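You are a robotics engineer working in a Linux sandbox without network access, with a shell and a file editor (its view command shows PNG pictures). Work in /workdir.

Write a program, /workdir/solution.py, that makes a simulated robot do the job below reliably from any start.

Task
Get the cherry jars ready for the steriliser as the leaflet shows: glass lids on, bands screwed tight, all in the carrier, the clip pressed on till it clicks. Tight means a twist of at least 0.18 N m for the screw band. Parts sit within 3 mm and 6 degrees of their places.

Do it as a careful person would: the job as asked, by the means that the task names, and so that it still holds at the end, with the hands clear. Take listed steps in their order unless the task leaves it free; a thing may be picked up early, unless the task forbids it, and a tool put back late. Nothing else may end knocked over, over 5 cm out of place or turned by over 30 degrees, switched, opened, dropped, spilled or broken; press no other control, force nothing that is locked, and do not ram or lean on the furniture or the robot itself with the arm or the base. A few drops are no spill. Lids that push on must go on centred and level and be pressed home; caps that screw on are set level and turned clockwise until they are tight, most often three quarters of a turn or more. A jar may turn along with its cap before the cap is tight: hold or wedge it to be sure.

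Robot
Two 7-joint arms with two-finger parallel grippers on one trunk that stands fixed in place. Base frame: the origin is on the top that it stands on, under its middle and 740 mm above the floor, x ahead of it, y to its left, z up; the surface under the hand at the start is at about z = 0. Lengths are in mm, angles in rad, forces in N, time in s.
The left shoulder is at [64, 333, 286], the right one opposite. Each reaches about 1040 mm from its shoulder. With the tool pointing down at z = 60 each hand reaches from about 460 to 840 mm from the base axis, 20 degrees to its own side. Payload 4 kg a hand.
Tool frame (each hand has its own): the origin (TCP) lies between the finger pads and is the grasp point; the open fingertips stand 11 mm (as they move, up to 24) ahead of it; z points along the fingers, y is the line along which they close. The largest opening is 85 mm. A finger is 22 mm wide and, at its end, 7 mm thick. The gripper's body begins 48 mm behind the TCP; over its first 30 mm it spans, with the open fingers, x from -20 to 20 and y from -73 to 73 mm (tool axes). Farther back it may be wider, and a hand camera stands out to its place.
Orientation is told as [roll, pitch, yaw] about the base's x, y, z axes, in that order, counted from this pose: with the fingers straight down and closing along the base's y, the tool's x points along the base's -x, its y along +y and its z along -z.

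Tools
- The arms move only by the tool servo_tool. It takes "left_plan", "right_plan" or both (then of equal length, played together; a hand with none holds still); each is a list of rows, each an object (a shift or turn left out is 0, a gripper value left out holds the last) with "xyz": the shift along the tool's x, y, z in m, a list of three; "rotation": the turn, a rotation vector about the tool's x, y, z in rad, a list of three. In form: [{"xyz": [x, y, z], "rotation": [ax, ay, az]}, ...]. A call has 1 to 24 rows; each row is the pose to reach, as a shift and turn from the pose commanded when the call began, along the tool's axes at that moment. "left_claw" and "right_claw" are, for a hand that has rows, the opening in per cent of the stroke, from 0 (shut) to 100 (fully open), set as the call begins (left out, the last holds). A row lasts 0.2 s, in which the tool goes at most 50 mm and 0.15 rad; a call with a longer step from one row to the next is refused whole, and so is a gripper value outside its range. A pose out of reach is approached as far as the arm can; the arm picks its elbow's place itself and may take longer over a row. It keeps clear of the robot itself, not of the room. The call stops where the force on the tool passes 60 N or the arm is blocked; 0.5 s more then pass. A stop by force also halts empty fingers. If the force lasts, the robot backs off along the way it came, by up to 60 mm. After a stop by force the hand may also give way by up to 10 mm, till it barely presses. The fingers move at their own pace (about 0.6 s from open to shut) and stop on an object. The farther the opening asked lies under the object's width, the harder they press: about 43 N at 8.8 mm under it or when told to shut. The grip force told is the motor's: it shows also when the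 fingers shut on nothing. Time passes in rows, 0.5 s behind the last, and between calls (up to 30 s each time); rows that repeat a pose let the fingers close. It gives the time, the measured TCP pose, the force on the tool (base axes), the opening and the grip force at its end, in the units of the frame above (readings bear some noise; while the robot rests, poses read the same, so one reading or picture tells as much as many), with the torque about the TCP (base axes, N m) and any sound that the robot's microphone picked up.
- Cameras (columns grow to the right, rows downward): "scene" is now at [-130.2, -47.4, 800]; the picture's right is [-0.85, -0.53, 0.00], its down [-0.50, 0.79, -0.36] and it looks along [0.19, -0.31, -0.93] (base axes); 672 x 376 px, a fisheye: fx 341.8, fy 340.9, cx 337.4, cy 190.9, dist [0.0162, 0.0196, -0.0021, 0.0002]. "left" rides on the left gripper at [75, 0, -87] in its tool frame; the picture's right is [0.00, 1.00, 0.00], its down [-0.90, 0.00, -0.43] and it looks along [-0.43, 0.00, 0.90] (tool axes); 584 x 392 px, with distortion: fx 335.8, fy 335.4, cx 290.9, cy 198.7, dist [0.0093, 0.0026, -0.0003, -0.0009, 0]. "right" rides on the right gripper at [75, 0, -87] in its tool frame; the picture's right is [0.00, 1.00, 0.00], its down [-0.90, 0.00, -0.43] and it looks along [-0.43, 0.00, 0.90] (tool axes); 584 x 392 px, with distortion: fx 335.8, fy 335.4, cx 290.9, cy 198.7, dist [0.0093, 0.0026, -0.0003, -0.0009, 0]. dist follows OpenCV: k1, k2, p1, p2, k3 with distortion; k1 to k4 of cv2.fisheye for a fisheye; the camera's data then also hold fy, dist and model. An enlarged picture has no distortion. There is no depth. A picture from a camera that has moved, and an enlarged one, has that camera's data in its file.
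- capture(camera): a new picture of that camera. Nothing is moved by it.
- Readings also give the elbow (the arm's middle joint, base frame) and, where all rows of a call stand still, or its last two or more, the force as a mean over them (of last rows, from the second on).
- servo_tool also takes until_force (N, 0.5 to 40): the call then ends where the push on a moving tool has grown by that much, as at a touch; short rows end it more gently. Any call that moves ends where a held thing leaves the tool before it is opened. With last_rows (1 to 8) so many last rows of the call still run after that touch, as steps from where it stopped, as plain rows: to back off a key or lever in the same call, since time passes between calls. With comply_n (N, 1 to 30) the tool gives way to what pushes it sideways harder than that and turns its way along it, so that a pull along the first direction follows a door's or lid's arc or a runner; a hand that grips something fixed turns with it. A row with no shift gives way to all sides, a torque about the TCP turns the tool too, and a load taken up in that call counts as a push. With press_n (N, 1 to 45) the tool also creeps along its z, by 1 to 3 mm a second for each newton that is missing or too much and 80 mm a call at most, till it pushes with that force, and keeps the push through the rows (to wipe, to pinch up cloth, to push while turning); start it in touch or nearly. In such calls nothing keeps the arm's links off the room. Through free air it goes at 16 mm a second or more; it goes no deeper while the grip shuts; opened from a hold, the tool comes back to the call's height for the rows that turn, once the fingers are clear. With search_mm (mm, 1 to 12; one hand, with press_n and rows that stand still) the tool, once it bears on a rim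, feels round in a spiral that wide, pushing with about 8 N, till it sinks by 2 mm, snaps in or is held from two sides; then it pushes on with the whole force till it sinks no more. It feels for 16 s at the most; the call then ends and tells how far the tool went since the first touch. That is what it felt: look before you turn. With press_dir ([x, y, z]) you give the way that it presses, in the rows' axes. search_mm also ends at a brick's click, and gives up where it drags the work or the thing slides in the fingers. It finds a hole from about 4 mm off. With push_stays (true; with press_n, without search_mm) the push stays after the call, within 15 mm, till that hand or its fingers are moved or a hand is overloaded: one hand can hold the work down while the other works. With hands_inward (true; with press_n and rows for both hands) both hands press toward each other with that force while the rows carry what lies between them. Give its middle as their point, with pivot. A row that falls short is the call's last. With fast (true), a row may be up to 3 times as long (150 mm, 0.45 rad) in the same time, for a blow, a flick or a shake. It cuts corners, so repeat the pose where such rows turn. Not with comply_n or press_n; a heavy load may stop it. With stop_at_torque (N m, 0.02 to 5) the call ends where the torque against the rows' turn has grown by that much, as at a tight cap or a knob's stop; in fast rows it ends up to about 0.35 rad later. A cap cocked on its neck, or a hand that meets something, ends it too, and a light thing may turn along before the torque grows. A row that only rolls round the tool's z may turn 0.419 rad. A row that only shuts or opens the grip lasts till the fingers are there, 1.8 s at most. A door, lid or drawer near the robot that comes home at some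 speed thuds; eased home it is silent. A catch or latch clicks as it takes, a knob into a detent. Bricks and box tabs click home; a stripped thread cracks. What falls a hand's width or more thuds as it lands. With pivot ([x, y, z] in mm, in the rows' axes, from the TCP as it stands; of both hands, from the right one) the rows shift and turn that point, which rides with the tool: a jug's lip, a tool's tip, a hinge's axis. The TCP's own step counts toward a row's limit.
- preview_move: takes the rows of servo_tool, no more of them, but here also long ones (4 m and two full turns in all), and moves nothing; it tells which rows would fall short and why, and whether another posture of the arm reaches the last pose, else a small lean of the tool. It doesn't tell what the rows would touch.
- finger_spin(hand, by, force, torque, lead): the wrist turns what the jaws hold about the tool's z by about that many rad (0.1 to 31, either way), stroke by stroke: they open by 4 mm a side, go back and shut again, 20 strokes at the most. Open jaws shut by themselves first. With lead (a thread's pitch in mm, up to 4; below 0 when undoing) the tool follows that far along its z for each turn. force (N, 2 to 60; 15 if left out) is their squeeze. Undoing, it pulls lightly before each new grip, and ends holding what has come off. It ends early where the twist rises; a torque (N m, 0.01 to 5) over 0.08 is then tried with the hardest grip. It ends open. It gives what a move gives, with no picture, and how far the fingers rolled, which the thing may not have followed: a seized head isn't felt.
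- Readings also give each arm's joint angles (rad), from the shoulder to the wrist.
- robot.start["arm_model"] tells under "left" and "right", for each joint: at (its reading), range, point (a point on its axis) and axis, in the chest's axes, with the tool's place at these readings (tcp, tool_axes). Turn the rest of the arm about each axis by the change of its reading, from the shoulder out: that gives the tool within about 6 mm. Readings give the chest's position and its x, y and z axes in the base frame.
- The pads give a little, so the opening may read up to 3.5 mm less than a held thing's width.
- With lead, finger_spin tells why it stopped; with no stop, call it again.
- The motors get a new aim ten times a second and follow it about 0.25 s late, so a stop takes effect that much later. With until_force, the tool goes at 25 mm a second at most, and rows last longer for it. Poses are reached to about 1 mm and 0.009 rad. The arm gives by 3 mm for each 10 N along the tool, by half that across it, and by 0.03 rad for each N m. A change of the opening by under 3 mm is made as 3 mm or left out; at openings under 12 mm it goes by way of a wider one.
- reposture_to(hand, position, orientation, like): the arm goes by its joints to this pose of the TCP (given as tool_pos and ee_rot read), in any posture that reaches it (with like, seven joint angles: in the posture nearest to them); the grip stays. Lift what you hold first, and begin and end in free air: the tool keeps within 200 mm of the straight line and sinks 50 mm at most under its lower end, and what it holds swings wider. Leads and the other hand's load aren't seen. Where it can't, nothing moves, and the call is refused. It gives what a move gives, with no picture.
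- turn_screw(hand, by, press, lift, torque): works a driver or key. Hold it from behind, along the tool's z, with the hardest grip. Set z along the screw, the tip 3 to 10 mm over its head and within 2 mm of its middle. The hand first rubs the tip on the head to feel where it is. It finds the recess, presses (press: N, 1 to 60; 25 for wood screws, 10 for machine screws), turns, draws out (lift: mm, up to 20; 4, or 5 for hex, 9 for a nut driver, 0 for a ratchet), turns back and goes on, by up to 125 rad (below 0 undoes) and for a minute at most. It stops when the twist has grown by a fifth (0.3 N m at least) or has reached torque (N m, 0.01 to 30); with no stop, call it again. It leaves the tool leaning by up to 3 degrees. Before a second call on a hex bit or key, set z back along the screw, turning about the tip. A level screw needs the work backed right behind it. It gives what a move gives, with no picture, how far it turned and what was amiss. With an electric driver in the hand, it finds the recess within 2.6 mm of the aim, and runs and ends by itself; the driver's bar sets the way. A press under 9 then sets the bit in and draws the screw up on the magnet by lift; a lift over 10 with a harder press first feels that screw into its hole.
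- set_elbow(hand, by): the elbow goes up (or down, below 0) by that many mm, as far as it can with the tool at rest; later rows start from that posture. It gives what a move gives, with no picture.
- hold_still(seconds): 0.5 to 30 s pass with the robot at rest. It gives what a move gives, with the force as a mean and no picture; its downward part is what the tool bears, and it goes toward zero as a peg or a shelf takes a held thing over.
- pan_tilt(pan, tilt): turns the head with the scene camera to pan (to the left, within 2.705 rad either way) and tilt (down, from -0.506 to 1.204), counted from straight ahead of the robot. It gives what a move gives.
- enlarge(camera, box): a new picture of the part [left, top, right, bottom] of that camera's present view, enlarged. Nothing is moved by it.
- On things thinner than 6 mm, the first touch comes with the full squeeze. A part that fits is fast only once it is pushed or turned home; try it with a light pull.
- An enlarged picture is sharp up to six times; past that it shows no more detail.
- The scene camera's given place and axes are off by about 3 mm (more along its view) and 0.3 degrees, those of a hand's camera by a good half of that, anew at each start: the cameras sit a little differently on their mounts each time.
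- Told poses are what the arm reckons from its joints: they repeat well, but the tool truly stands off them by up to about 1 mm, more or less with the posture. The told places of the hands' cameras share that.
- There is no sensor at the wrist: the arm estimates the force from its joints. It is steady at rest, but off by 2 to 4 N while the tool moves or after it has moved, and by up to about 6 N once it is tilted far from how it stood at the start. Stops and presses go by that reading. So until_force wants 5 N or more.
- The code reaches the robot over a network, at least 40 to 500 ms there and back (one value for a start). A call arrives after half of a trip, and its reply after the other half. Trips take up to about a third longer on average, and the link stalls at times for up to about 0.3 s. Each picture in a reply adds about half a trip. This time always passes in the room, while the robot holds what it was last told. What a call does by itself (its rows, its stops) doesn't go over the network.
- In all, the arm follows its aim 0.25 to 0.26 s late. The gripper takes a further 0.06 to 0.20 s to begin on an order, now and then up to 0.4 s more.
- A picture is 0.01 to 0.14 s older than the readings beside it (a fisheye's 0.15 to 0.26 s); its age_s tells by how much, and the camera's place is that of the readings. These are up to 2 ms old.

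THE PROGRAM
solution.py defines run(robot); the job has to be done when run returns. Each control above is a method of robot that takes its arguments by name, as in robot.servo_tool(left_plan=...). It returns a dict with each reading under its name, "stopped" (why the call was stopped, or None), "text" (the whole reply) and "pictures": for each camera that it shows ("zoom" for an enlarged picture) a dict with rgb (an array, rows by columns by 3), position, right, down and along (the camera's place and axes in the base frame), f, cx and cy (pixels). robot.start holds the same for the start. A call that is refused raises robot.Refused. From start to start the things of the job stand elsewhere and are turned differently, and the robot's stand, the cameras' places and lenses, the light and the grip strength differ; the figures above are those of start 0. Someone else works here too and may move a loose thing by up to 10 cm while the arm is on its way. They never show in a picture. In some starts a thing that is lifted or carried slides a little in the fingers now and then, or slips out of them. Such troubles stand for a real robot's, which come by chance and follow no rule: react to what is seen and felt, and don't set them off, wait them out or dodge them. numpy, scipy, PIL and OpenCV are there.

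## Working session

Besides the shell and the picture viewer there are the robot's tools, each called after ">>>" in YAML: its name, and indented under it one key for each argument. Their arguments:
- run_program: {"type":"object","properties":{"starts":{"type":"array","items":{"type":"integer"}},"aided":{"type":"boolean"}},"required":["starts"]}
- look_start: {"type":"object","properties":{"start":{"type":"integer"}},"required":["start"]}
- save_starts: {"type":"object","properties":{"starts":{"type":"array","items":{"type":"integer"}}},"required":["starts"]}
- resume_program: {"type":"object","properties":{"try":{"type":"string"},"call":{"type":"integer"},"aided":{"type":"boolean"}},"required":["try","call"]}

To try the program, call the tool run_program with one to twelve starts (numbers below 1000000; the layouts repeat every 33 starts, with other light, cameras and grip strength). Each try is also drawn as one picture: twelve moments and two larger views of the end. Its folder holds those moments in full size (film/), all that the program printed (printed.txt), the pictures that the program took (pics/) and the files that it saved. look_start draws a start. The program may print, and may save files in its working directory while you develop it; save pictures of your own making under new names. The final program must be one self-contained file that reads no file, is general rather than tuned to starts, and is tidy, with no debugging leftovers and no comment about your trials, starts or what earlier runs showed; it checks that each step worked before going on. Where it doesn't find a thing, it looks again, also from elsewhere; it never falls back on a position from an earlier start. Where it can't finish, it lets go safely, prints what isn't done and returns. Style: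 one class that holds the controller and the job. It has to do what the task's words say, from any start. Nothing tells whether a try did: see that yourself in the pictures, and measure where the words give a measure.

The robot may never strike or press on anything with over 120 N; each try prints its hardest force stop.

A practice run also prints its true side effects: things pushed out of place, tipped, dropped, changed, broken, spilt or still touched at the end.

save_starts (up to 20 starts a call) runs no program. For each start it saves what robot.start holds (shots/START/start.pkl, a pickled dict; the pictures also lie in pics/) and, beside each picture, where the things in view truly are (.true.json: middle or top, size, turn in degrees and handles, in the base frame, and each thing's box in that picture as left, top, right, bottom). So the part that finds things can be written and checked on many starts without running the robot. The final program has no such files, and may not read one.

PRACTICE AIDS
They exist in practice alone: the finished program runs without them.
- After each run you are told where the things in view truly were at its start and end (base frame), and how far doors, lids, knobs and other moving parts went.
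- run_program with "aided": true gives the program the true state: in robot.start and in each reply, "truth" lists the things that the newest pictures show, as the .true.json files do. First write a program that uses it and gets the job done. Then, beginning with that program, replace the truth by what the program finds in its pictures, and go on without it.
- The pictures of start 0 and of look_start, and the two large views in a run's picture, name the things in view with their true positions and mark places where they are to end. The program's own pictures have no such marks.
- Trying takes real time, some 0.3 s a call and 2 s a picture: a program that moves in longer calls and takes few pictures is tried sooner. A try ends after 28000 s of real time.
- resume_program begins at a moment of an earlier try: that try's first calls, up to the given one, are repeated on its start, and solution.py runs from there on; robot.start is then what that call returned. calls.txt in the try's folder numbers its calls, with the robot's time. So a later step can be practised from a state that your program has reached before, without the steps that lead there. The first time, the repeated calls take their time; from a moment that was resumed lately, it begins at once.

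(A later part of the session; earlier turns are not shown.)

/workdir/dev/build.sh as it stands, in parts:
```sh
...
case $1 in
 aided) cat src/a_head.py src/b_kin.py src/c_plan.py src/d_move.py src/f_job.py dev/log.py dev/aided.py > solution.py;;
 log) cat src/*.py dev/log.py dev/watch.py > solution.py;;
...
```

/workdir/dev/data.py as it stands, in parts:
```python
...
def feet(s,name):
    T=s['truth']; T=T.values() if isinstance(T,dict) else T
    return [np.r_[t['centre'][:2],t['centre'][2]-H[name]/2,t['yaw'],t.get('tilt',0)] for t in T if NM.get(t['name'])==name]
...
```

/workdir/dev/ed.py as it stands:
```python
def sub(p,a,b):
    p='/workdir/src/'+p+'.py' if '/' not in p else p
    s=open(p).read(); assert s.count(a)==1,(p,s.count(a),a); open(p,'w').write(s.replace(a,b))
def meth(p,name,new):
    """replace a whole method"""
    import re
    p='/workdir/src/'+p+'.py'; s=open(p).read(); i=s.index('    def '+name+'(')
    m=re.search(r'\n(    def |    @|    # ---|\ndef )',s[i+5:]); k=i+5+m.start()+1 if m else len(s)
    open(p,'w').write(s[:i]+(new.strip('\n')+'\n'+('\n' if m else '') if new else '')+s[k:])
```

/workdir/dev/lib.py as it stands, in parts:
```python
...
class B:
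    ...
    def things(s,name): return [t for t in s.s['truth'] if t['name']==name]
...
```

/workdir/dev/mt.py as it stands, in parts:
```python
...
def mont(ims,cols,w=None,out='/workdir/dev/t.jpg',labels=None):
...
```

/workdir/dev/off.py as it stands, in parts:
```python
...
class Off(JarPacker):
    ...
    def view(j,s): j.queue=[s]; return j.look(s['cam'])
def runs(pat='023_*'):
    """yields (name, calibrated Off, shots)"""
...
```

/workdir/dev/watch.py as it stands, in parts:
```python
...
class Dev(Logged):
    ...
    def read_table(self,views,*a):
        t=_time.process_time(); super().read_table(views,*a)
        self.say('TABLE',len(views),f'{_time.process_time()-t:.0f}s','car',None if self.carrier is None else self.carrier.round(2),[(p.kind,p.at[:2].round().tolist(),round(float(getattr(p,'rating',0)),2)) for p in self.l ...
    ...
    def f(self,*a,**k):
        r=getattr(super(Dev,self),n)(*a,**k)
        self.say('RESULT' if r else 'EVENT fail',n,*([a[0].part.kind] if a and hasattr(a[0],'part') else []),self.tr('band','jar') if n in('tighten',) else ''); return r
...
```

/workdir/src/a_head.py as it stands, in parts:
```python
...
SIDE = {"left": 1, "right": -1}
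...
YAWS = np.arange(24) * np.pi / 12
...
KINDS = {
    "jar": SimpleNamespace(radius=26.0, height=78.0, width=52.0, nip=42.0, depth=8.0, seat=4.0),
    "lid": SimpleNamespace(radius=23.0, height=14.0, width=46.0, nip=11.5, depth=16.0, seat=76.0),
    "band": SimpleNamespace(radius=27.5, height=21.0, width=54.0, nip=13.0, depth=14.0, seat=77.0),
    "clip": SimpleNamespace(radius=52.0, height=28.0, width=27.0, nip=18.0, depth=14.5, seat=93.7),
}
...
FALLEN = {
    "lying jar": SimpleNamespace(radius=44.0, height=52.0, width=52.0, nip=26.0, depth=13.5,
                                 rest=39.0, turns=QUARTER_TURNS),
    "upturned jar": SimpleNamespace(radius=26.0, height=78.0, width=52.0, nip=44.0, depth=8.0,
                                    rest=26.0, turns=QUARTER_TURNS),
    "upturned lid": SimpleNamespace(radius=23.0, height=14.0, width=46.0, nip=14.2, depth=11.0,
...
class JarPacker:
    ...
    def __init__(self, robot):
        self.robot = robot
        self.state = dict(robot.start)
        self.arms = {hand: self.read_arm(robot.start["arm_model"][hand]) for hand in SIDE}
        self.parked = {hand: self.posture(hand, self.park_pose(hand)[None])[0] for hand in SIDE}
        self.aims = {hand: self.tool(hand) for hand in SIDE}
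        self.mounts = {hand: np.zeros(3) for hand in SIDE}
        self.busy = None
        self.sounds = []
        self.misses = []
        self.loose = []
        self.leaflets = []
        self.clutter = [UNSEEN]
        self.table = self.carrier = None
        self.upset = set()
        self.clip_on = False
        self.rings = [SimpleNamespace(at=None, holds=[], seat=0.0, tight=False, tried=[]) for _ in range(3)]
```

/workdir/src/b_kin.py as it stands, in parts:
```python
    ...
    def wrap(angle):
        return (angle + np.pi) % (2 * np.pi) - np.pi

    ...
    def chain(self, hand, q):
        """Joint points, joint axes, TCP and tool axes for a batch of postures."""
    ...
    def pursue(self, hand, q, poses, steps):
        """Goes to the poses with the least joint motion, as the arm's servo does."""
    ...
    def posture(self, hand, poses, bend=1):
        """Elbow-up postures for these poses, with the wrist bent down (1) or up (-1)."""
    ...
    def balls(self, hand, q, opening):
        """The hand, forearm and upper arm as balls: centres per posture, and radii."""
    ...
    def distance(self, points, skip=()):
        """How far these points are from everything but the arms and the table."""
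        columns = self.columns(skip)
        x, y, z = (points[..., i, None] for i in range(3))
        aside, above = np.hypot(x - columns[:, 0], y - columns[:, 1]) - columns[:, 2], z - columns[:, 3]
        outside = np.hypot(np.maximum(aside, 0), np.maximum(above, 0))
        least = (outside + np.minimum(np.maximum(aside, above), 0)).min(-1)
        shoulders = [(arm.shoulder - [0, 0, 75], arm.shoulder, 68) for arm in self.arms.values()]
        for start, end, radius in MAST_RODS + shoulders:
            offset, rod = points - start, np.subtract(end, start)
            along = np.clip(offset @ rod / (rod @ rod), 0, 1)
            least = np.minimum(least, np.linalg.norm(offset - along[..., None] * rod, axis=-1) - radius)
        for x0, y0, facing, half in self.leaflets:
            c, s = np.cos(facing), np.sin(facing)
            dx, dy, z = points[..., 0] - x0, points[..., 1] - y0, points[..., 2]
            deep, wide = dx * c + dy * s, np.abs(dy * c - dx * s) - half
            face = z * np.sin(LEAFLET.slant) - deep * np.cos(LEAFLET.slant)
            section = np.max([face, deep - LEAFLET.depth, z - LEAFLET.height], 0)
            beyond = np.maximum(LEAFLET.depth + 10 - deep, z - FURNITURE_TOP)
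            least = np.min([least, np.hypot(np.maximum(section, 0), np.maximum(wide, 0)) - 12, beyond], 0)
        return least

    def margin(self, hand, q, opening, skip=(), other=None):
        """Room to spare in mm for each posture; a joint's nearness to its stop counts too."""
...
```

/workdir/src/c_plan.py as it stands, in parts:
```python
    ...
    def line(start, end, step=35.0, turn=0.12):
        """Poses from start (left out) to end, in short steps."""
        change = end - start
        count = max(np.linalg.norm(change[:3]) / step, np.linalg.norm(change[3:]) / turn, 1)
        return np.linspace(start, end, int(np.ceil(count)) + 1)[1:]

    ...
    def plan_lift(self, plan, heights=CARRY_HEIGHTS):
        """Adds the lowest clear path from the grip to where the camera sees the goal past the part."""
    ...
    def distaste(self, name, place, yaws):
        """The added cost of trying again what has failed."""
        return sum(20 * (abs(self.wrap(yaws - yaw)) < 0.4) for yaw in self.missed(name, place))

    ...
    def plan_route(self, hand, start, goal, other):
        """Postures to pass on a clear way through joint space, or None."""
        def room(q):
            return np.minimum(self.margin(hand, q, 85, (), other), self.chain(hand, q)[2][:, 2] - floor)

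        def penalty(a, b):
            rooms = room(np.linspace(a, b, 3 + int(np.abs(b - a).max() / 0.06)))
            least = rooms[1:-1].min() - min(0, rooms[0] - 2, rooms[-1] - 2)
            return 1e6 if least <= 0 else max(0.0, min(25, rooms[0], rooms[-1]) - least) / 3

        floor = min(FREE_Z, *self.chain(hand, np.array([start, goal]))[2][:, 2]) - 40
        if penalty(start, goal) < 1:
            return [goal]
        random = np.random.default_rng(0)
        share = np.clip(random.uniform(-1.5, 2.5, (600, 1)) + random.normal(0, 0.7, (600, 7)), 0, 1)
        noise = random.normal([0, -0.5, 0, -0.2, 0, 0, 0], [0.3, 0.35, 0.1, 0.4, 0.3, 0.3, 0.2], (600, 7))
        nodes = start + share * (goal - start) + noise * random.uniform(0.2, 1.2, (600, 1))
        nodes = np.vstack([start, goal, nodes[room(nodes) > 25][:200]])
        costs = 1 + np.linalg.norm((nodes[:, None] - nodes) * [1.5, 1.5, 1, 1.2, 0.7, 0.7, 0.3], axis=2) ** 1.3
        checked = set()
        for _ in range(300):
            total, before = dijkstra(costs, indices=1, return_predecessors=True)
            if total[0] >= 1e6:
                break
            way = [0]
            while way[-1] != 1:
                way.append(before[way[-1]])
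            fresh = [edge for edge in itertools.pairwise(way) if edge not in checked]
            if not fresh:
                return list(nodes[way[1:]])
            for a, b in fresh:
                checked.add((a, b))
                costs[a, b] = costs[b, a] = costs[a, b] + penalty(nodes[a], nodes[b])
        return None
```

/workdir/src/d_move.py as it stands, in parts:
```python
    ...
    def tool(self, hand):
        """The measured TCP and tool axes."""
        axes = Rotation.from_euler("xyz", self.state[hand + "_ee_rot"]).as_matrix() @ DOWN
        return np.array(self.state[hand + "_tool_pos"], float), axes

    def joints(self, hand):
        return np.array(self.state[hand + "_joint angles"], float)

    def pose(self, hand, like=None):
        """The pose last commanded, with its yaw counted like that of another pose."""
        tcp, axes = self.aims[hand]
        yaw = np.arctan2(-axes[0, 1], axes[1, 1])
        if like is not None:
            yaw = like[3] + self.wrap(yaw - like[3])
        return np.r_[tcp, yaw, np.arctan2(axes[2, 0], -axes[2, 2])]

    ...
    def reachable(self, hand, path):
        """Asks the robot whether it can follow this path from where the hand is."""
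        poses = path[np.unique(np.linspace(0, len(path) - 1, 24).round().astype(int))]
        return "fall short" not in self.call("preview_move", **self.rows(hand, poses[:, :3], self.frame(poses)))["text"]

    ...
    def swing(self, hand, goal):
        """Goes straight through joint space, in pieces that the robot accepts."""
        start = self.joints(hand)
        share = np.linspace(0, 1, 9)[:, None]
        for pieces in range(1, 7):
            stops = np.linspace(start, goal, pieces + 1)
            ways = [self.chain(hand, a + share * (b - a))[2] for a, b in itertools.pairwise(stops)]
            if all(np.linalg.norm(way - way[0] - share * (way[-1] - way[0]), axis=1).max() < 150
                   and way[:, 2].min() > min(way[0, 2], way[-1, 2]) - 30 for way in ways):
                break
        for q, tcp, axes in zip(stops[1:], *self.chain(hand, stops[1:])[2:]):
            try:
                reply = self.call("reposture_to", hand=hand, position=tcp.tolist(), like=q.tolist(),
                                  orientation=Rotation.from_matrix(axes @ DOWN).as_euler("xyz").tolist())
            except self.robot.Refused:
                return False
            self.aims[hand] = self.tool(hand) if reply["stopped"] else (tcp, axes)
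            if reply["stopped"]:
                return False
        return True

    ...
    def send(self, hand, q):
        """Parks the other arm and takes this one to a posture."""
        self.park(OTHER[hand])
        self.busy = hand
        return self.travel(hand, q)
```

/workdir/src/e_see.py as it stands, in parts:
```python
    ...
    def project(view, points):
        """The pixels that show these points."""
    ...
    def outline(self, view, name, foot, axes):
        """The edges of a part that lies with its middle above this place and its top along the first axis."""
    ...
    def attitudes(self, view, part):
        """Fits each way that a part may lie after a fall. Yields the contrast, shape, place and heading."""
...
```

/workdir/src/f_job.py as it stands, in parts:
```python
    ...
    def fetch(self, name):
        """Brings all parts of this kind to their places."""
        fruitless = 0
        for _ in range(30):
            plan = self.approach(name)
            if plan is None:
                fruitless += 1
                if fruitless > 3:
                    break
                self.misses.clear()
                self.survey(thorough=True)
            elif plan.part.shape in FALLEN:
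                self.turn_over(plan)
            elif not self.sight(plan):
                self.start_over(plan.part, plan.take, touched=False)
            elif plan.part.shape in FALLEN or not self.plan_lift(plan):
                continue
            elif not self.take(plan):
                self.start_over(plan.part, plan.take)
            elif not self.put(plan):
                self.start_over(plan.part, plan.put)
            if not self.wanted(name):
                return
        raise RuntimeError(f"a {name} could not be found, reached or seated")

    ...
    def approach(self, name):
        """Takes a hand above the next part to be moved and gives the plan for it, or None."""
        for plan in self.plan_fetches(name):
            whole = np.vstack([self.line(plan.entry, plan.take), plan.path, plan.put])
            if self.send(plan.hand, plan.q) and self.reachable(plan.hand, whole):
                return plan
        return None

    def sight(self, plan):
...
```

```bash
cd /workdir && cat src/e_see.py
```

```text
    # ------------------------------------------------------------------ pictures

    def look(self, camera):
        """Takes a picture and works out its edges and its colours relative to the table's."""
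        view = SimpleNamespace(**self.call("capture", camera=camera)["pictures"][camera])
        view.axes = np.array([view.right, view.down, view.along], float).T
        view.eye = np.array(view.position, float)
        if camera in SIDE:
            view.eye -= self.tool(camera)[1] @ self.mounts[camera]
        arms = [self.balls(hand, self.joints(hand)[None], self.state[hand + "_width"]) for hand in SIDE]
        bases = [(*arm.shoulder[:2], height, 56) for arm in self.arms.values() for height in range(20, 320, 40)]
        mast = [np.c_[np.linspace(start, end, 12), np.full(12, radius - 8)] for start, end, radius in MAST_RODS[:2]]
        view.blocks = np.vstack([bases, *mast] + [np.c_[centres[0], radii] for centres, radii in arms])
        shades = cv2.GaussianBlur(np.log(view.rgb.astype(np.float32) + 10), (0, 0), 0.8)
        view.slopes = [cv2.Sobel(shades, -1, *order, scale=1 / 8) for order in ((1, 0), (0, 1))]
        tints = cv2.GaussianBlur(shades, (0, 0), 0.7) @ TINTS
        bright = tints[tints[..., 2] > np.median(tints[..., 2])]
        table = np.median(bright[bright[:, 0] < np.quantile(bright[:, 0], 0.05) + 0.05], 0)
        small = tints[::3, ::3] - table
        local = np.zeros_like(small)
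        for _ in range(12):
            warm, green, _ = np.moveaxis(small - local, -1, 0)
            same = np.float32((warm < 0.06) & (abs(green) < 0.05) & (small[..., 2] > small[..., 0] - 0.3))[..., None]
            sums = cv2.GaussianBlur(np.dstack([same * small, same]), (0, 0), 4)
            local = sums[..., :3] / (sums[..., 3:] + 0.002)
        warm, green, light = np.moveaxis(tints - table - cv2.resize(local, tints.shape[1::-1]), -1, 0)
        tone = tints[..., 0] - table[0]

        def ramp(value, none, full):
            return np.clip((value - none) / (full - none), 0, 1)

        bare = ramp(warm, 0.15, 0.08) * ramp(light, -1.5, -1.1)
        red = ramp(-green - 0.2 * warm, 0.0, 0.12) * ramp(tone, 0.25, 0.4)
        glare = np.maximum(ramp(light, -0.1, 0.1) * (1 - bare), ramp(shades.min(-1), 5.45, 5.53))
        view.shows = {
            "table": bare, "blue": bare * ramp(tone, 0.13, 0.07), "red": red, "fruit": np.maximum(red, glare),
            "dark": ramp(light, -0.15, -0.6), "glare": glare, "orange": ramp(tone, 0.7, 0.9),
            "brass": np.maximum(ramp(tone, 0.25, 0.45) * ramp(green, -0.06, 0.0), glare),
            "pale": ramp(tone, 0.14, 0.26) * ramp(tone, 0.8, 0.6) * ramp(light, -0.7, -0.4) * (1 - bare),
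            "grey": ramp(warm, 0.05, 0.12) * ramp(tone, 0.6, 0.45),
        }
        return view

    @staticmethod
    def project(view, points):
        """The pixels that show these points."""
        x, y, z = np.moveaxis((points - view.eye) @ view.axes, -1, 0)
        k = view.dist
        if view.model == "fisheye":
            aside = np.hypot(x, y) + 1e-9
            angle = np.arctan2(aside, z)
            scale = angle * np.polyval([*k[3::-1], 1], angle ** 2) / aside
            x, y = x * scale, y * scale
        else:
            x, y = x / np.maximum(z, 1e-3), y / np.maximum(z, 1e-3)
            square = np.minimum(x * x + y * y, 2)
            scale = 1 + square * (k[0] + square * k[1]) + 2 * (k[2] * y + k[3] * x) * (square < 2)
            x, y = x * scale + k[3] * square, y * scale + k[2] * square
        return np.stack([view.f * x + view.cx, view.fy * y + view.cy], -1)

    @staticmethod
    def sample(image, pixels):
        """The image's values at these pixels; 0 outside it."""
        flat = pixels.reshape(-1, 2).astype(np.float32)
        block = np.pad(flat, ((0, 1000 - len(flat) % 1000), (0, 0))).reshape(-1, 1000, 2)
        values = cv2.remap(image, block, None, cv2.INTER_LINEAR)
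        return values.reshape(-1, *image.shape[2:])[:len(flat)].reshape(pixels.shape[:-1] + image.shape[2:])

    def visible(self, view, points):
        """Which points are in the picture with no part of the robot, or of its load, in front."""
        pixels = self.project(view, points)
        seen = ((pixels > 2) & (pixels < np.array(view.rgb.shape[1::-1]) - 3)).all(-1)
        rays = points - view.eye
        lengths = np.linalg.norm(rays, axis=-1)
        for *centre, radius in view.blocks:
            offset = centre - view.eye
            if offset @ offset > (radius + 12) ** 2:
                along = rays @ offset / lengths
                seen &= (offset @ offset - along ** 2 > radius ** 2) | (along > lengths) | (along < 0)
        return seen

    def contrast(self, view, points, tangents):
        """How clearly, from 0 to 1, the picture has an edge through each point along its tangent."""
        pixels = self.project(view, points)
        way = self.project(view, points + tangents / 2) - pixels
        way /= np.linalg.norm(way, axis=-1, keepdims=True) + 1e-9
        across, down = (self.sample(slope, pixels) for slope in view.slopes)
        strength = np.linalg.norm(across * way[..., 1:] - down * way[..., :1], axis=-1)
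        return strength / (strength + 0.1)

    def fit(self, view, edges, origin, axes, spans, step):
        """Shifts and turns a model till its edges lie on the picture's.

        edges are points with tangents in the model's frame, which starts at origin with these axes.
        spans say how far it may shift along them and turn about them; step is the first grid's, in mm.
        Gives the origin, the axes and the mean contrast.
        """
        size = np.linalg.norm(edges[:, :3], axis=1).max()
        spans = np.array(spans, float)
        steps = np.array([1, 1, 1, 1 / size, 1 / size, 1 / size]) * step
        counts = np.ceil(spans / steps)
        for _ in range(4):
            grid = steps * np.array(list(itertools.product(*(np.arange(-n, n + 1) for n in counts))))
            origins = origin + grid[:, :3] @ axes.T
            frames = axes @ Rotation.from_rotvec(grid[:, 3:]).as_matrix()
            scores = np.concatenate([
                self.contrast(view, origins[i:i + 1000, None] + edges[:, :3] @ frames[i:i + 1000].transpose(0, 2, 1),
                              edges[:, 3:] @ frames[i:i + 1000].transpose(0, 2, 1)).mean(1)
                for i in range(0, len(grid), 1000)])
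            origin, axes = origins[scores.argmax()], frames[scores.argmax()]
            steps, counts = steps / 2, 2 * (spans > 0)
        return origin, axes, scores.max()

    def calibrate(self, hand):
        """Finds how the hand's camera sits on its mount from where it shows the open finger pads."""
        view = self.look(hand)
        edges = [np.c_[np.linspace(a, b, 8), np.tile(np.subtract(b, a) / 20, (8, 1))] * [1, side, 1, 1, side, 1]
                 for a, b in PAD_EDGES for side in (1, -1)]
        tcp, axes = self.tool(hand)
        origin = self.fit(view, np.vstack(edges), tcp, axes, (5, 5, 6, 0, 0, 0), 0.6)[0]
        self.mounts[hand] = self.mounts[hand] + (origin - tcp) @ axes

    def rims(self, view, name, foot, axes=np.eye(3)):
        """The edges of a thing with its foot at this place that the camera can see, in the thing's frame."""
        toward = ((view.eye - foot) @ axes)[:2]
        facing = CIRCLE[:, :2] @ toward / (np.linalg.norm(toward) + 1e-9)
        edges = np.vstack([np.c_[CIRCLE * radius + [0, 0, height], np.cross(UP[:3], CIRCLE)][side * facing > -0.1]
                           for radius, height, side in RIMS[name]])
        return edges[self.visible(view, foot + edges[:, :3] @ axes.T)]

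    def likeness(self, view, name, feet, radius, height):
        """How far, from 0 to 1, the colours are those of such a thing standing alone at each of these places."""
        toward = (view.eye - feet) * [1, 1, 0]
        scores = 1.0 * (np.linalg.norm(toward, axis=1) < 1.35 * view.eye[2])
        toward /= np.linalg.norm(toward, axis=1, keepdims=True) + 1e-9
        for colour, size, level, ahead in SIGNS[name]:
            alive = scores > 0.15
            points = (feet + ahead * toward)[alive, None] + CIRCLE[::4] * size + [0, 0, level]
            scores[alive] *= self.sample(view.shows[colour], self.project(view, points)).mean(1)
        alive = scores > 0.15
        outline = feet[alive, None] + CIRCLE[::2] * (radius + 9)
        outline[..., 2] += height * (toward[alive] @ CIRCLE[::2].T < 0)
        seen, backed = self.visible(view, outline), outline[..., 2] > 40
        rays = outline[backed] - view.eye
        backed[backed] = self.shaded(view, view.eye - rays / rays[:, 2:] * view.eye[2], 0)
        bare, red = (self.sample(view.shows[colour], self.project(view, outline)) for colour in ("table", "red"))
        bare, red = ([np.maximum(bare, 0.9 * backed), red * ~backed] * seen[None]).sum(2) / seen.sum(1).clip(17)
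        scores[alive] *= bare ** 2 * (1 - red) ** 2
        scores[alive] *= self.visible(view, feet[alive] + [0, 0, height])
        return scores * alive

    def place(self, view, name, foot, span):
        """Where, within this span of a place, the foot of an upright thing is, and how clear its edges are."""
        edges = self.rims(view, name, foot)
        if len(edges) < 24:
            return foot, 0.0
        step = 1.2 * np.linalg.norm(foot - view.eye) / view.f
        return self.fit(view, edges, foot, np.eye(3), (span, span, 0, 0, 0, 0), step)[::2]

    def spot(self, view, name, foot, span):
        """Where, within about this span of a place, a close picture shows an upright thing; None if it doesn't."""
        rough = self.place(view, name, foot, span)[0]
        foot, contrast = self.place(view, name, self.place(view, name, rough, span)[0], 1)
        return foot if np.abs(foot - rough).max() < span / 2 and self.convincing(view, name, foot, contrast) else None

    def convincing(self, view, name, foot, contrast):
        """Whether edges and colour are clear enough; seen from the side, edges are fainter."""
        least = TOPS[name][0] * (0.78 if view.along[2] > -0.62 else 1)
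        return contrast > least and self.colouring(view, name, foot) > TOPS[name][1]

    def colouring(self, view, name, foot):
        """The share of a thing's top that has the right colour or gleams."""
        colour, radius, height = TOPS[name][2:]
        pixels = self.project(view, foot + CIRCLE * radius + [0, 0, height])
        return self.sample(np.maximum(view.shows[colour], view.shows["glare"]), pixels).mean()

    def outline(self, view, name, foot, axes):
        """The edges of a part that lies with its middle above this place and its top along the first axis."""
        points = np.vstack([CIRCLE[:, ::-1] * radius + [along, 0, FALLEN[name].nip] for radius, along in BODIES[name]])
        pixels = self.project(view, foot + points @ axes.T).astype(np.float32)
        corners = points[cv2.convexHull(pixels, returnPoints=False).ravel()]
        sides = np.roll(corners, 1, 0) - corners
        return np.array([np.r_[corner + side * way / length, side / length]
                         for corner, side, length in zip(corners, sides, np.linalg.norm(sides, axis=1))
                         for way in np.arange(1, length, 3)])

    def attitudes(self, view, part):
        """Fits each way that a part may lie after a fall. Yields the contrast, shape, place and heading."""
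        for shape in (shape for shape in FALLEN if shape.endswith(part.kind)):
            if shape in RIMS:
                foot, contrast = self.place(view, shape, self.place(view, shape, part.at, 28)[0], 1)
                yield contrast, shape, foot, 0.0
                continue
            for axes in Rotation.from_euler("z", YAWS).as_matrix():
                foot = part.at
                for span, turn, step in ((32, 0, 1.5), (4, 0.15, 1.0), (1, 0.03, 0.6)):
                    edges = self.outline(view, shape, foot, axes)
                    foot, axes, contrast = self.fit(view, edges, foot, axes, (span, span, 0, 0, 0, turn), step)
                yield contrast, shape, foot, np.arctan2(axes[1, 0], axes[0, 0])

    def spot_fallen(self, view, part):
        """Tells whether a close picture shows that the part has fallen over, and takes note how it lies."""
        best = self.place(view, part.kind, part.at, 28)[1] - 0.04
        for contrast, shape, foot, heading in list(self.attitudes(view, part)):
            if contrast > best and self.convincing(view, shape, foot, contrast):
                best, part.shape, part.at, part.heading = contrast, shape, foot, heading
        return part.shape in FALLEN

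    def spot_held(self, view, hand, name):
        """The foot of the part between the fingers and its tilt about their closing line; None if it doesn't show."""
        kind, (tcp, axes), (yaw, lean) = KINDS[name], self.tool(hand), self.pose(hand)[3:]
        level = Rotation.from_euler("z", yaw).as_matrix()
        nip = tcp + kind.depth * axes[:, 2] - [0, 0, 3 * abs(lean)]
        edges = self.rims(view, name, nip - [0, 0, kind.nip], level) - [0, 0, kind.nip, 0, 0, 0]
        nip, turned, contrast = self.fit(view, edges, nip, level, (3.5, 1, 11, 0, 0.1 * (name != "lid"), 0), 0.7)
        foot = nip - kind.nip * turned[:, 2]
        heights = np.arange(kind.nip % 25, kind.height, 25)
        view.blocks = np.vstack([view.blocks, [(*(foot + [0, 0, height]), kind.width / 2 + 2) for height in heights]])
        return (foot, np.arcsin(turned[:, 2] @ level[:, 0])) if contrast > 0.4 else None

    def spot_carrier(self, view, place, span, turn):
        """Where the carrier with all it holds is, within this span and turn of a place; None if it doesn't show."""
        foot, count, best = np.r_[place[:2], 0], 1 + int(turn / 0.5), (0.3, None)
        step = min(2, 1.5 * np.linalg.norm(foot - view.eye) / view.f)
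        for angle in place[2] + (2 * np.arange(count) + 1 - count) * turn / count:
            axes, edges, past = Rotation.from_euler("z", angle).as_matrix(), [], SimpleNamespace(**vars(view))
            for ring, spot in sorted(zip(self.rings, RING_SPOTS), key=lambda pair: not pair[0].holds):
                top, seat = LAYERS[len(ring.holds)], spot + [0, 0, ring.seat]
                edges.append(self.rims(past, top, foot + axes @ seat, axes) + np.r_[seat, 0, 0, 0])
                if ring.holds:
                    past.blocks = np.vstack([past.blocks, [(*(foot + axes @ spot)[:2], z, 29) for z in (25, 45, 65)]])
            edges = np.vstack([*edges, self.rims(past, "carrier", foot, axes)])
            if len(edges) > 40:
                found, axes, contrast = self.fit(view, edges, foot, axes, (span, span, 0, 0, 0, turn / count), step)
                if contrast > best[0]:
                    best = contrast, np.r_[found[:2], np.arctan2(axes[1, 0], axes[0, 0])]
        return best[1]

    def turn_needed(self, view, foot, goal):
        """How far a part is to be turned for its goal. On the post, each jar lies midway between two spokes."""
        if goal.ring or not goal.foot[2]:
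            return 0.0
        frames = Rotation.from_euler("z", self.carrier[2] + np.radians(np.arange(360))).as_matrix()
        points = foot + SPOKE @ frames.transpose(0, 2, 1)
        seen = self.visible(view, points).reshape(6, 60, -1)
        contrasts = self.contrast(view, points, frames[:, None, :, 0]).reshape(seen.shape)
        return np.radians(30 - np.argmax((contrasts * seen).sum((0, 2)) / seen.sum((0, 2)).clip(1)))
```

```bash
cd /workdir && cat dev/off.py dev/evalsurvey.py
```

```text
"""offline JarPacker fed with recorded shots"""
import sys; sys.path.insert(0,'/workdir/dev')
from data import *; from mt import mont
exec(''.join(open(f).read() for f in sorted(glob.glob('/workdir/src/*.py'))))
ST=pickle.load(open('/workdir/shots/16/start.pkl','rb'))
class Off(JarPacker):
    def __init__(j): super().__init__(SimpleNamespace(start=ST,Refused=KeyError)); j.queue=[]
    def call(j,c,**a):
        if c!='capture': return {'stopped':None,'text':''}
        s=j.queue.pop(0); j.state.update({k:v for k,v in s['s'].items() if k.startswith(('left_','right_'))})
        for h in SIDE: j.aims[h]=j.tool(h)
        return {'pictures':{a['camera']:s['pic']}}
    def view(j,s): j.queue=[s]; return j.look(s['cam'])
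def runs(pat='023_*'):
    """yields (name, calibrated Off, shots)"""
    for d in sorted(glob.glob('/workdir/runs/'+pat)):
        S=list(shots(os.path.basename(d))); j=Off()
        if not S: continue
        for h in SIDE:
            j.queue=[next(s for s in S if s['cam']==h and s['s'][h+'_width']>84)]; j.calibrate(h)
        yield os.path.basename(d),j,S
import sys,time; sys.path.insert(0,'/workdir/dev')
from off import *
np.set_printoptions(suppress=True,linewidth=200)
ims=[];lab=[]
for name,j,S in runs(sys.argv[1]):
    st=int(name.split('start')[1]); T={'truth':things(st%33)}
    S=[s for s in S if 'survey' in s['who'] and 'calib' not in s['who']][:5]; V=[j.view(s) for s in S]; t0=time.time(); j.read_table(V)
    out=[]
    for p in j.loose:
        F=feet(T,p.kind); e=min(np.hypot(*(f[:2]-p.at[:2])) for f in F) if F else 999
        out.append(f'{p.kind[0]}{p.rating:.2f}/{e:.0f}')
    fp=max([(round(float(r),2),n) for r,n,f,_ in j.found if all(p.kind!=n or np.linalg.norm(p.at-f)>20 for p in j.loose)],default=None)
    c=feet(T,'carrier')[0]; ce=np.hypot(*(c[:2]-j.carrier[:2])); ae=np.degrees(j.wrap(3*(j.carrier[2]-np.radians(c[3]+90)))/3)
    L=[t for t in T['truth'] if t['name']=='jar leaflet'][0]; f=np.radians(L['yaw']+90); d=np.array([np.cos(f),np.sin(f)]); m=np.array(L['centre'][:2])-96.5*d
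    le=[(int((l[:2]-m)@d),int((l[:2]-m)@[-d[1],d[0]]),int(np.degrees(j.wrap(l[2]-f))),int(l[3])) for l in map(np.array,j.leaflets)]
    print(st,len(j.loose),'min',min(out,key=lambda o:o[1:5]),'maxerr',max(out,key=lambda o:int(o.split('/')[1])),'next',fp,f'car {ce:.0f} {ae:.0f}',le,'tab',np.round(j.table[1]),int(np.degrees(j.wrap(2*(np.radians(j.table[2]+90*(j.table[1][0]>j.table[1][1]))-f))/2)),'cl',len(j.clutter),f'{time.time()-t0:.0f}s',flush=True)
    x,y=np.meshgrid(np.arange(900,-450,-4.),np.arange(1100,-900,-4.),indexing='ij'); P=np.stack([x,y,0*x],-1); top=np.zeros(x.shape+(3,),np.uint8)
    for v in(V[2],V[4],V[3]):
        c=j.sample(v.rgb,j.project(v,P)); ok=c.sum(-1)>0; top[ok]=c[ok]
    px=lambda p:(int((1100-p[1])/4),int((900-p[0])/4))
    for c in j.clutter: cv2.circle(top,px(c),int(c[2]/4),(255,int(255-c[3]),0),1)
    for p in j.loose: cv2.circle(top,px(p.at),int(KINDS[p.kind].radius/4+2),(0,200,0),1)
    for l in j.leaflets: w=np.array([-np.sin(l[2]),np.cos(l[2])])*l[3]; cv2.line(top,px(l[:2]+w),px(l[:2]-w),(255,0,255),2)
    cv2.polylines(top,[np.array([px(p) for p in cv2.boxPoints(j.table)])],True,(0,0,255)); ims.append(top); lab.append(st)
mont(ims,3,labels=lab)
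```

```bash
cd /workdir && cat > dev/evalphantom.py <<'E'
import sys,time; sys.path.insert(0,'/workdir/dev')
from off import *
for pat in sys.argv[1:]:
  for name,j,S in runs(pat):
    st=int(name.split('start')[1]); T={'truth':things(st%33)}
    S=[s for s in S if 'survey' in s['who'] and 'calib' not in s['who']][:5]; V=[j.view(s) for s in S]
    F=[]; o=j.sightings
    def rec(v,n,*a):
        r=o(v,n,*a); F.extend((x[0],n,x[1],V.index(x[2]) if 0 else [x[2] is w for w in V].index(True)) for x in r if n!='carrier'); return r
    j.sightings=rec; j.read_table(V)
    err=lambda n,at:min([np.hypot(*(f[:2]-at[:2])) for f in feet(T,n)],default=999)
    bad=[(p.kind,p.at[:2].round().tolist()) for p in j.loose if err(p.kind,p.at)>30]
    fp=sorted([(round(float(r),2),n,f[:2].round().tolist(),v) for r,n,f,v in F if err(n,f)>45 and r>.17],reverse=True)[:2]
    tp=min((round(float(max([r for r,m,f,v in F if m==n and np.hypot(*(f[:2]-t[:2]))<30],default=0)),2),n,t[:2].round().tolist()) for n in KINDS for t in feet(T,n))
    print(st,st%33,len(j.loose),'BAD' if bad else '',bad or '','weak',tp,'false',fp,flush=True)
E
export OMP_NUM_THREADS=1; (timeout 550 python dev/evalphantom.py '044_*' '040_*' '035_*' > /tmp/a.txt 2>&1 & timeout 550 python dev/evalphantom.py '036_*' '037_*' '042_*' > /tmp/b.txt 2>&1; wait); cat /tmp/a.txt /tmp/b.txt | sed 's/\.0\b//g' | cut -c1-190
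```

```text
330 0 10 BAD [('jar', [-57, 164])] weak (0.27, 'jar', [109, -4]) false [(0.34, 'jar', [-57, 164], 3)]
337 7 10   weak (0.41, 'clip', [326, 40]) false [(0.28, 'jar', [-198, 560], 0), (0.2, 'jar', [-210, 554], 0)]
264 0 10   weak (0.3, 'jar', [109, -4]) false [(0.25, 'jar', [-47, 161], 3)]
266 2 10   weak (0.51, 'lid', [358, -525]) false [(0.19, 'band', [332, 508], 3), (0.18, 'band', [333, 510], 4)]
268 4 10   weak (0.27, 'clip', [337, -6]) false [(0.17, 'lid', [-254, 441], 4)]
270 6 10   weak (0.46, 'lid', [535, -245]) false []
271 7 10   weak (0.46, 'lid', [218, -29]) false [(0.31, 'jar', [-200, 561], 0), (0.26, 'jar', [-213, 554], 0)]
272 8 10   weak (0.32, 'jar', [308, 318]) false [(0.21, 'clip', [232, 418], 3)]
273 9 9   weak (0.16, 'clip', [404, -237]) false [(0.19, 'lid', [260, 475], 3)]
274 10 10   weak (0.36, 'lid', [276, -181]) false []
275 11 10   weak (0.44, 'lid', [330, -284]) false [(0.35, 'jar', [-58, 160], 3)]
276 12 10   weak (0.44, 'lid', [170, -66]) false [(0.18, 'lid', [89, 354], 0)]
289 25 10   weak (0.43, 'lid', [334, -174]) false [(0.19, 'jar', [202, 424], 3), (0.17, 'jar', [204, 449], 3)]
291 27 10 BAD [('lid', [271, -610])] weak (0.49, 'lid', [289, -341]) false [(0.58, 'lid', [271, -610], 1)]
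165 0 10   weak (0.34, 'jar', [109, -4]) false [(0.23, 'jar', [-47, 157], 3)]
167 2 10   weak (0.53, 'lid', [358, -525]) false [(0.18, 'lid', [87, 354], 0), (0.17, 'band', [339, 506], 3)]
168 3 10   weak (0.39, 'lid', [218, -115]) false [(0.18, 'lid', [87, 356], 0)]
169 4 10   weak (0.45, 'lid', [79, -161]) false []
171 6 10   weak (0.51, 'lid', [254, -366]) false []
172 7 10   weak (0.47, 'lid', [202, -139]) false [(0.32, 'jar', [-205, 557], 0), (0.28, 'jar', [-218, 550], 0)]
173 8 10   weak (0.39, 'clip', [499, -61]) false []
174 9 10   weak (0.41, 'lid', [205, -48]) false [(0.18, 'lid', [92, 349], 0)]
175 10 10   weak (0.44, 'jar', [350, 248]) false []
176 11 10   weak (0.36, 'clip', [510, -149]) false [(0.38, 'jar', [-56, 157], 3)]
177 12 10   weak (0.37, 'jar', [395, 110]) false []
184 19 10   weak (0.4, 'clip', [409, -74]) false []
201 3 10   weak (0.42, 'lid', [259, -303]) false [(0.17, 'clip', [244, 488], 3)]
211 13 10   weak (0.45, 'lid', [48, -161]) false [(0.22, 'jar', [-114, 267], 0), (0.21, 'jar', [-104, 277], 0)]
212 14 10   weak (0.39, 'lid', [164, -20]) false [(0.2, 'lid', [225, 477], 3)]
213 15 10   weak (0.49, 'lid', [277, -432]) false [(0.21, 'jar', [-65, 258], 0), (0.18, 'clip', [259, 68], 0)]
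217 19 9   weak (0.13, 'clip', [409, -74]) false [(0.2, 'lid', [-170, 667], 4)]
222 24 10   weak (0.5, 'jar', [559, 117]) false []
225 27 10 BAD [('lid', [271, -610])] weak (0.43, 'clip', [361, -252]) false [(0.5, 'lid', [271, -610], 1)]
226 28 10   weak (0.43, 'lid', [187, -116]) false []
227 29 10   weak (0.45, 'lid', [303, -344]) false []
228 30 10   weak (0.41, 'lid', [157, -12]) false []
229 31 8   weak (0, 'jar', [304, 208]) false []
230 32 10   weak (0.41, 'jar', [424, 154]) false [(0.23, 'jar', [297, 472], 4), (0.2, 'lid', [291, 173], 3)]
199 1 10   weak (0.37, 'lid', [170, -206]) false []
203 5 10 BAD [('lid', [180, -446])] weak (0.27, 'jar', [329, 149]) false [(0.6, 'lid', [180, -446], 1)]
214 16 10   weak (0.44, 'clip', [497, -89]) false [(0.31, 'jar', [253, 521], 3)]
215 17 9   weak (0, 'clip', [445, -58]) false [(0.18, 'lid', [379, -13], 4), (0.18, 'lid', [376, -9], 3)]
216 18 10   weak (0.45, 'jar', [467, 187]) false [(0.19, 'lid', [192, 410], 3)]
218 20 10   weak (0.34, 'jar', [316, 159]) false []
219 21 10   weak (0.4, 'lid', [313, -222]) false [(0.2, 'lid', [573, 234], 0), (0.17, 'jar', [290, 477], 4)]
220 22 10   weak (0.4, 'band', [89, 27]) false []
221 23 9   weak (0.23, 'clip', [567, -267]) false []
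223 25 10   weak (0.47, 'lid', [334, -174]) false [(0.22, 'jar', [203, 426], 3), (0.17, 'lid', [338, 287], 3)]
224 26 9   weak (0.22, 'clip', [587, -182]) false []
250 19 10   weak (0.43, 'lid', [86, -164]) false []
310 13 10   weak (0.43, 'lid', [318, -324]) false [(0.21, 'jar', [-116, 264], 0), (0.19, 'jar', [-153, 312], 0)]
311 14 10   weak (0.4, 'jar', [284, 159]) false [(0.18, 'lid', [407, 125], 4)]
313 16 10   weak (0.4, 'lid', [172, -122]) false [(0.23, 'jar', [253, 551], 3)]
```

```bash
cd /workdir && python - <<'E'
import sys; sys.path.insert(0,'dev')
from ed import *
sub('src/b_kin.py','arm.shoulder, 68) for','arm.shoulder, 71) for')
sub('src/a_head.py','''        self.busy = None
''','''        self.trails = {hand: [] for hand in SIDE}
        self.busy = None
''')
sub('src/c_plan.py','''        """Postures to pass on a clear way through joint space, or None."""''','''        """A clear way through joint space, by random postures and those that the arm came by; None if there is none."""''')
sub('src/c_plan.py','nodes = np.vstack([start, goal, nodes[room(nodes) > 25][:200]])','nodes = np.vstack([start, goal, *self.trails[hand][-12:], nodes[room(nodes) > 25][:200]])')
sub('src/d_move.py','''        start = self.joints(hand)
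        share''','''        start = self.joints(hand)
        self.trails[hand] += [start, goal]
        share''')
sub('src/f_job.py','''                self.misses.clear()
''','''                self.misses = [(name, np.r_[part.at, np.nan]) for part in self.loose if part.kind == name]
''')
sub('src/f_job.py','''            elif plan.part.shape in FALLEN or not self.plan_lift(plan):
                continue
''','''            elif plan.part.shape in FALLEN:
                continue
            elif not (self.plan_lift(plan) and self.feasible(plan)):
                self.misses.append((name, plan.take))
''')
sub('src/f_job.py','''            whole = np.vstack([self.line(plan.entry, plan.take), plan.path, plan.put])
            if self.send(plan.hand, plan.q) and self.reachable(plan.hand, whole):
                return plan
        return None
''','''            if self.send(plan.hand, plan.q) and self.feasible(plan):
                return plan
        return None

    def feasible(self, plan):
        """Asks the robot whether the hand can go from where it is through the whole carry."""
        descent = self.line(self.pose(plan.hand, plan.take), plan.take)
        return self.reachable(plan.hand, np.vstack([descent, plan.path, plan.put]))
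''')
sub('src/f_job.py','''        """Brings all parts of this kind to their places."""''','''        """Brings all parts of this kind to their places. What can't be got at is doubted and looked for anew."""''')
E
awk 'length>120' src/*.py; cat dev/evalfall.py
```

```text
import sys,time; sys.path.insert(0,'/workdir/dev')
from off import *
rng=np.random.default_rng(0)
def best(j,v,k,at):
    B={}
    for c,s,f,h in j.attitudes(v,SimpleNamespace(kind=k,at=at+np.r_[rng.uniform(-15,15,2),0])):
        if c>=B.get(s,(0,))[0]: B[s]=(c,f,h)
    return B
if sys.argv[1]=='f':
  for name,j,S in runs('033_*'):
    S={s['n']:s for s in S}
    for l in open(f'runs/{name}/log.txt'):
        if l.startswith('CLOSE'):
            _,n,a,k,h,x,y=l.split(); v=j.view(S[int(n)]); at=np.array([float(x),float(y),0]); t0=time.time(); B=best(j,v,k,at); c,f,hd=B[a+' '+k]
            print(n,a,k,{s[:3]:round(float(b[0]),2) for s,b in B.items()},(f-at)[:2].round(),round(float(j.wrap(hd-float(h))),2) if a=='lying' else '',f'{time.time()-t0:.0f}s',flush=True)
else:
  R={}
  for name,j,S in runs(sys.argv[1]):
    for s in S:
        if 'sight' not in s['who']: continue
        v=j.view(s); p,A=j.tool(s['cam'])
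        C=[(np.hypot(*(f[:2]-p[:2])),k,f) for k in('jar','lid','band') for f in feet(s,k) if f[4]<5 and f[2]<2]
        if not C: continue
        d,k,f=min(C,key=lambda c:c[0])
        if d>25: continue
        B=best(j,v,k,f[:3]*[1,1,0]); R.setdefault(k,[]).append((round(float(B[k][0]-max(b[0] for q,b in B.items() if q!=k)),2),name[-3:],s['n'],round(float(j.pose(s['cam'])[4]),1),[round(float(b[0]),2) for b in B.values()]))
  for k,r in R.items(): r.sort(); print(k,len(r),*r[:7],'median',r[len(r)//2],sep='\n  ')
```

```bash
cd /workdir && cat > /tmp/t.py <<'E'
import sys,warnings; warnings.simplefilter('error'); warnings.simplefilter('ignore',ResourceWarning); sys.path.insert(0,'/workdir/dev')
from off import *
name,j,S=next(runs('044_start337'))
V=[j.view(s) for s in S if 'survey' in s['who'] and 'calib' not in s['who']][:5]; j.read_table(V); j.view(S[-1])
q=j.pursue('right',j.joints('right')[None],np.array([[-108.5,398,148.2,2.093,-.33]]),8)[0][0]
other=j.balls('left',j.joints('left')[None],85)
print(j.plan_route('right',q,j.parked['right'],other))
a=j.posture('right',np.array([[151.6,165.2,300,-2.567,-.17]]))[0]; b=j.posture('right',np.array([[-117.3,395.9,200,2.093,-.33]]))[0]
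r=j.plan_route('right',a,b,other); print(len(r)); j.trails['right']=[a]+r
r=j.plan_route('right',q,j.parked['right'],other); print(j.chain('right',np.array(r))[2].round())
j.misses=[('jar',np.r_[1,2,0,np.nan])]; print(j.distaste('jar',np.zeros(3),YAWS))
name,j,S=next(runs('042_start310')); ims=[]
for s in S:
  if 'sight' in s['who']:
    T=[t for t in s['truth'] if t['name']=='cherry jar' and 80<t['tilt']<100]; p,_=None,None
    v=j.view(s); p=j.tool(s['cam'])[0]
    if not T or np.hypot(*(p[:2]-T[0]['centre'][:2]))>40: continue
    A=sorted([a for a in j.attitudes(v,SimpleNamespace(kind='jar',at=np.r_[p[:2],0])) if a[1]=='lying jar'],key=lambda a:-a[0]); B=[A[0],next(a for a in A if abs(j.wrap(a[3]-A[0][3]))>2)]
    print(s['n'],T[0]['centre'],T[0]['yaw'],[(round(float(a[0]),3),a[2].round().tolist(),round(float(a[3]),2)) for a in B])
    im=cv2.resize(v.rgb,None,fx=3,fy=3,interpolation=cv2.INTER_CUBIC)
    for a,c in zip(B,((0,255,0),(0,0,255))):
        R=Rotation.from_euler('z',a[3]).as_matrix()
        for px in j.project(v,a[2]+j.outline(v,a[1],a[2],R)[:,:3]@R.T): cv2.circle(im,tuple((px*3+1).astype(int)),1,c,-1)
    c=(j.project(v,np.array(T[0]['centre'],float))*3).astype(int); ims.append(np.pad(im,((300,300),(300,300),(0,0)))[c[1]+30:c[1]+570,c[0]+30:c[0]+570])
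mont(ims,4)
E
python /tmp/t.py; cat dev/mt.py
```

```text
None
3
import cv2,numpy as np
def mont(ims,cols,w=None,out='/workdir/dev/t.jpg',labels=None):
    o=[]
    for k,im in enumerate(ims):
        im=np.ascontiguousarray(im)
        if im.ndim==2: im=np.dstack([im]*3)
        im=np.clip(im,0,255).astype(np.uint8)
        if w: im=cv2.resize(im,(w,int(im.shape[0]*w/im.shape[1])),interpolation=cv2.INTER_AREA if w<im.shape[1] else cv2.INTER_CUBIC)
        if labels: im=im.copy(); cv2.putText(im,str(labels[k]),(3,14),0,0.45,(0,0,0),3); cv2.putText(im,str(labels[k]),(3,14),0,0.45,(255,255,0),1)
        o.append(im)
    H=max(i.shape[0] for i in o);W=max(i.shape[1] for i in o)
    o=[np.pad(i,((0,H-i.shape[0]),(0,W-i.shape[1]),(0,0))) for i in o]
    while len(o)%cols: o.append(o[0]*0)
    cv2.imwrite(out,np.vstack([np.hstack(o[i:i+cols]) for i in range(0,len(o),cols)])[...,::-1],[1,90])Traceback (most recent call last):
  File "/tmp/t.py", line 10, in <module>
    r=j.plan_route('right',q,j.parked['right'],other); print(j.chain('right',np.array(r))[2].round())
                                                             ~~~~~~~^^^^^^^^^^^^^^^^^^^^^
  File "<string>", line 192, in chain
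TypeError: len() of unsized object
```

```bash
cd /workdir && cat > /tmp/t2.py <<'E'
exec(''.join(open('/tmp/t.py').readlines()[:9]))
way=[q]+r[::-1]+[a,j.parked['right']]
for u,w in zip(way,way[1:]):
    Q=np.linspace(u,w,3+int(np.abs(u-w).max()/.06)); print(j.margin('right',Q,85,(),other).round(), j.chain('right',Q)[2][:,2].min().round())
E
python /tmp/t2.py
```

```text
None
3
[-1.  2.  5. 10. 17.] 148.0
[17. 22. 25. 25. 27. 30. 36. 39. 39. 41. 45. 48. 49. 50. 50. 42. 33.] 200.0
[33. 40. 46. 42. 38. 36. 37. 36. 29. 27. 28. 31. 35. 42.] 368.0
[42. 40. 39. 39. 39. 41. 44. 45. 48. 52.] 300.0
[52. 74. 74. 73. 73. 72. 71. 71. 70. 70. 69. 69. 68. 67. 67. 66. 66. 65.
 65. 64. 64. 63. 62. 62. 61. 61. 60. 60. 59. 58. 58. 57. 57. 56. 56. 55.
 55. 54. 53. 53. 52. 52. 51.] 300.0
```

```bash
cd /workdir && python - <<'E'
import sys; sys.path.insert(0,'dev')
from ed import *
sub('src/c_plan.py','''        for _ in range(300):
''','''        for _ in range(2000):
''')
sub('src/c_plan.py','''            for a, b in fresh:
                checked.add((a, b))
                costs[a, b] = costs[b, a] = costs[a, b] + penalty(nodes[a], nodes[b])
''','''            a, b = fresh[-1] if fresh[-1][1] == 1 else fresh[0]
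            checked.add((a, b))
            costs[a, b] = costs[b, a] = costs[a, b] + penalty(nodes[a], nodes[b])
''')
E
sed -i "s/^print(j.plan_route('right',q,j.parked\['right'\],other))/import time;t=time.time();print(j.plan_route('right',q,j.parked['right'],other) is not None,time.time()-t)/" /tmp/t.py; OMP_NUM_THREADS=1 python /tmp/t.py
```

```text
True 1.4804930686950684
3
[[-221.  267.  371.]
 [ 199.  -45.  496.]
 [ 234. -690.  430.]]
[0 0 0 0 0 0 0 0 0 0 0 0 0 0 0 0 0 0 0 0 0 0 0 0]
79 [259.0, 108.0, 26.0] 84.0 [(0.662, [264.0, 108.0, 0.0], -0.14), (0.615, [248.0, 109.0, 0.0], 3.11)]
185 [259.0, 108.0, 26.0] 84.0 [(0.645, [245.0, 111.0, 0.0], 3.04), (0.627, [259.0, 109.0, 0.0], -0.1)]
313 [133.0, 58.0, 25.0] -86.0 [(0.611, [129.0, 58.0, 0.0], -3.12), (0.544, [145.0, 58.0, 0.0], -0.08)]
383 [144.0, 61.0, 25.0] -87.0 [(0.607, [140.0, 60.0, 0.0], -3.13), (0.545, [156.0, 60.0, 0.0], -0.11)]
```

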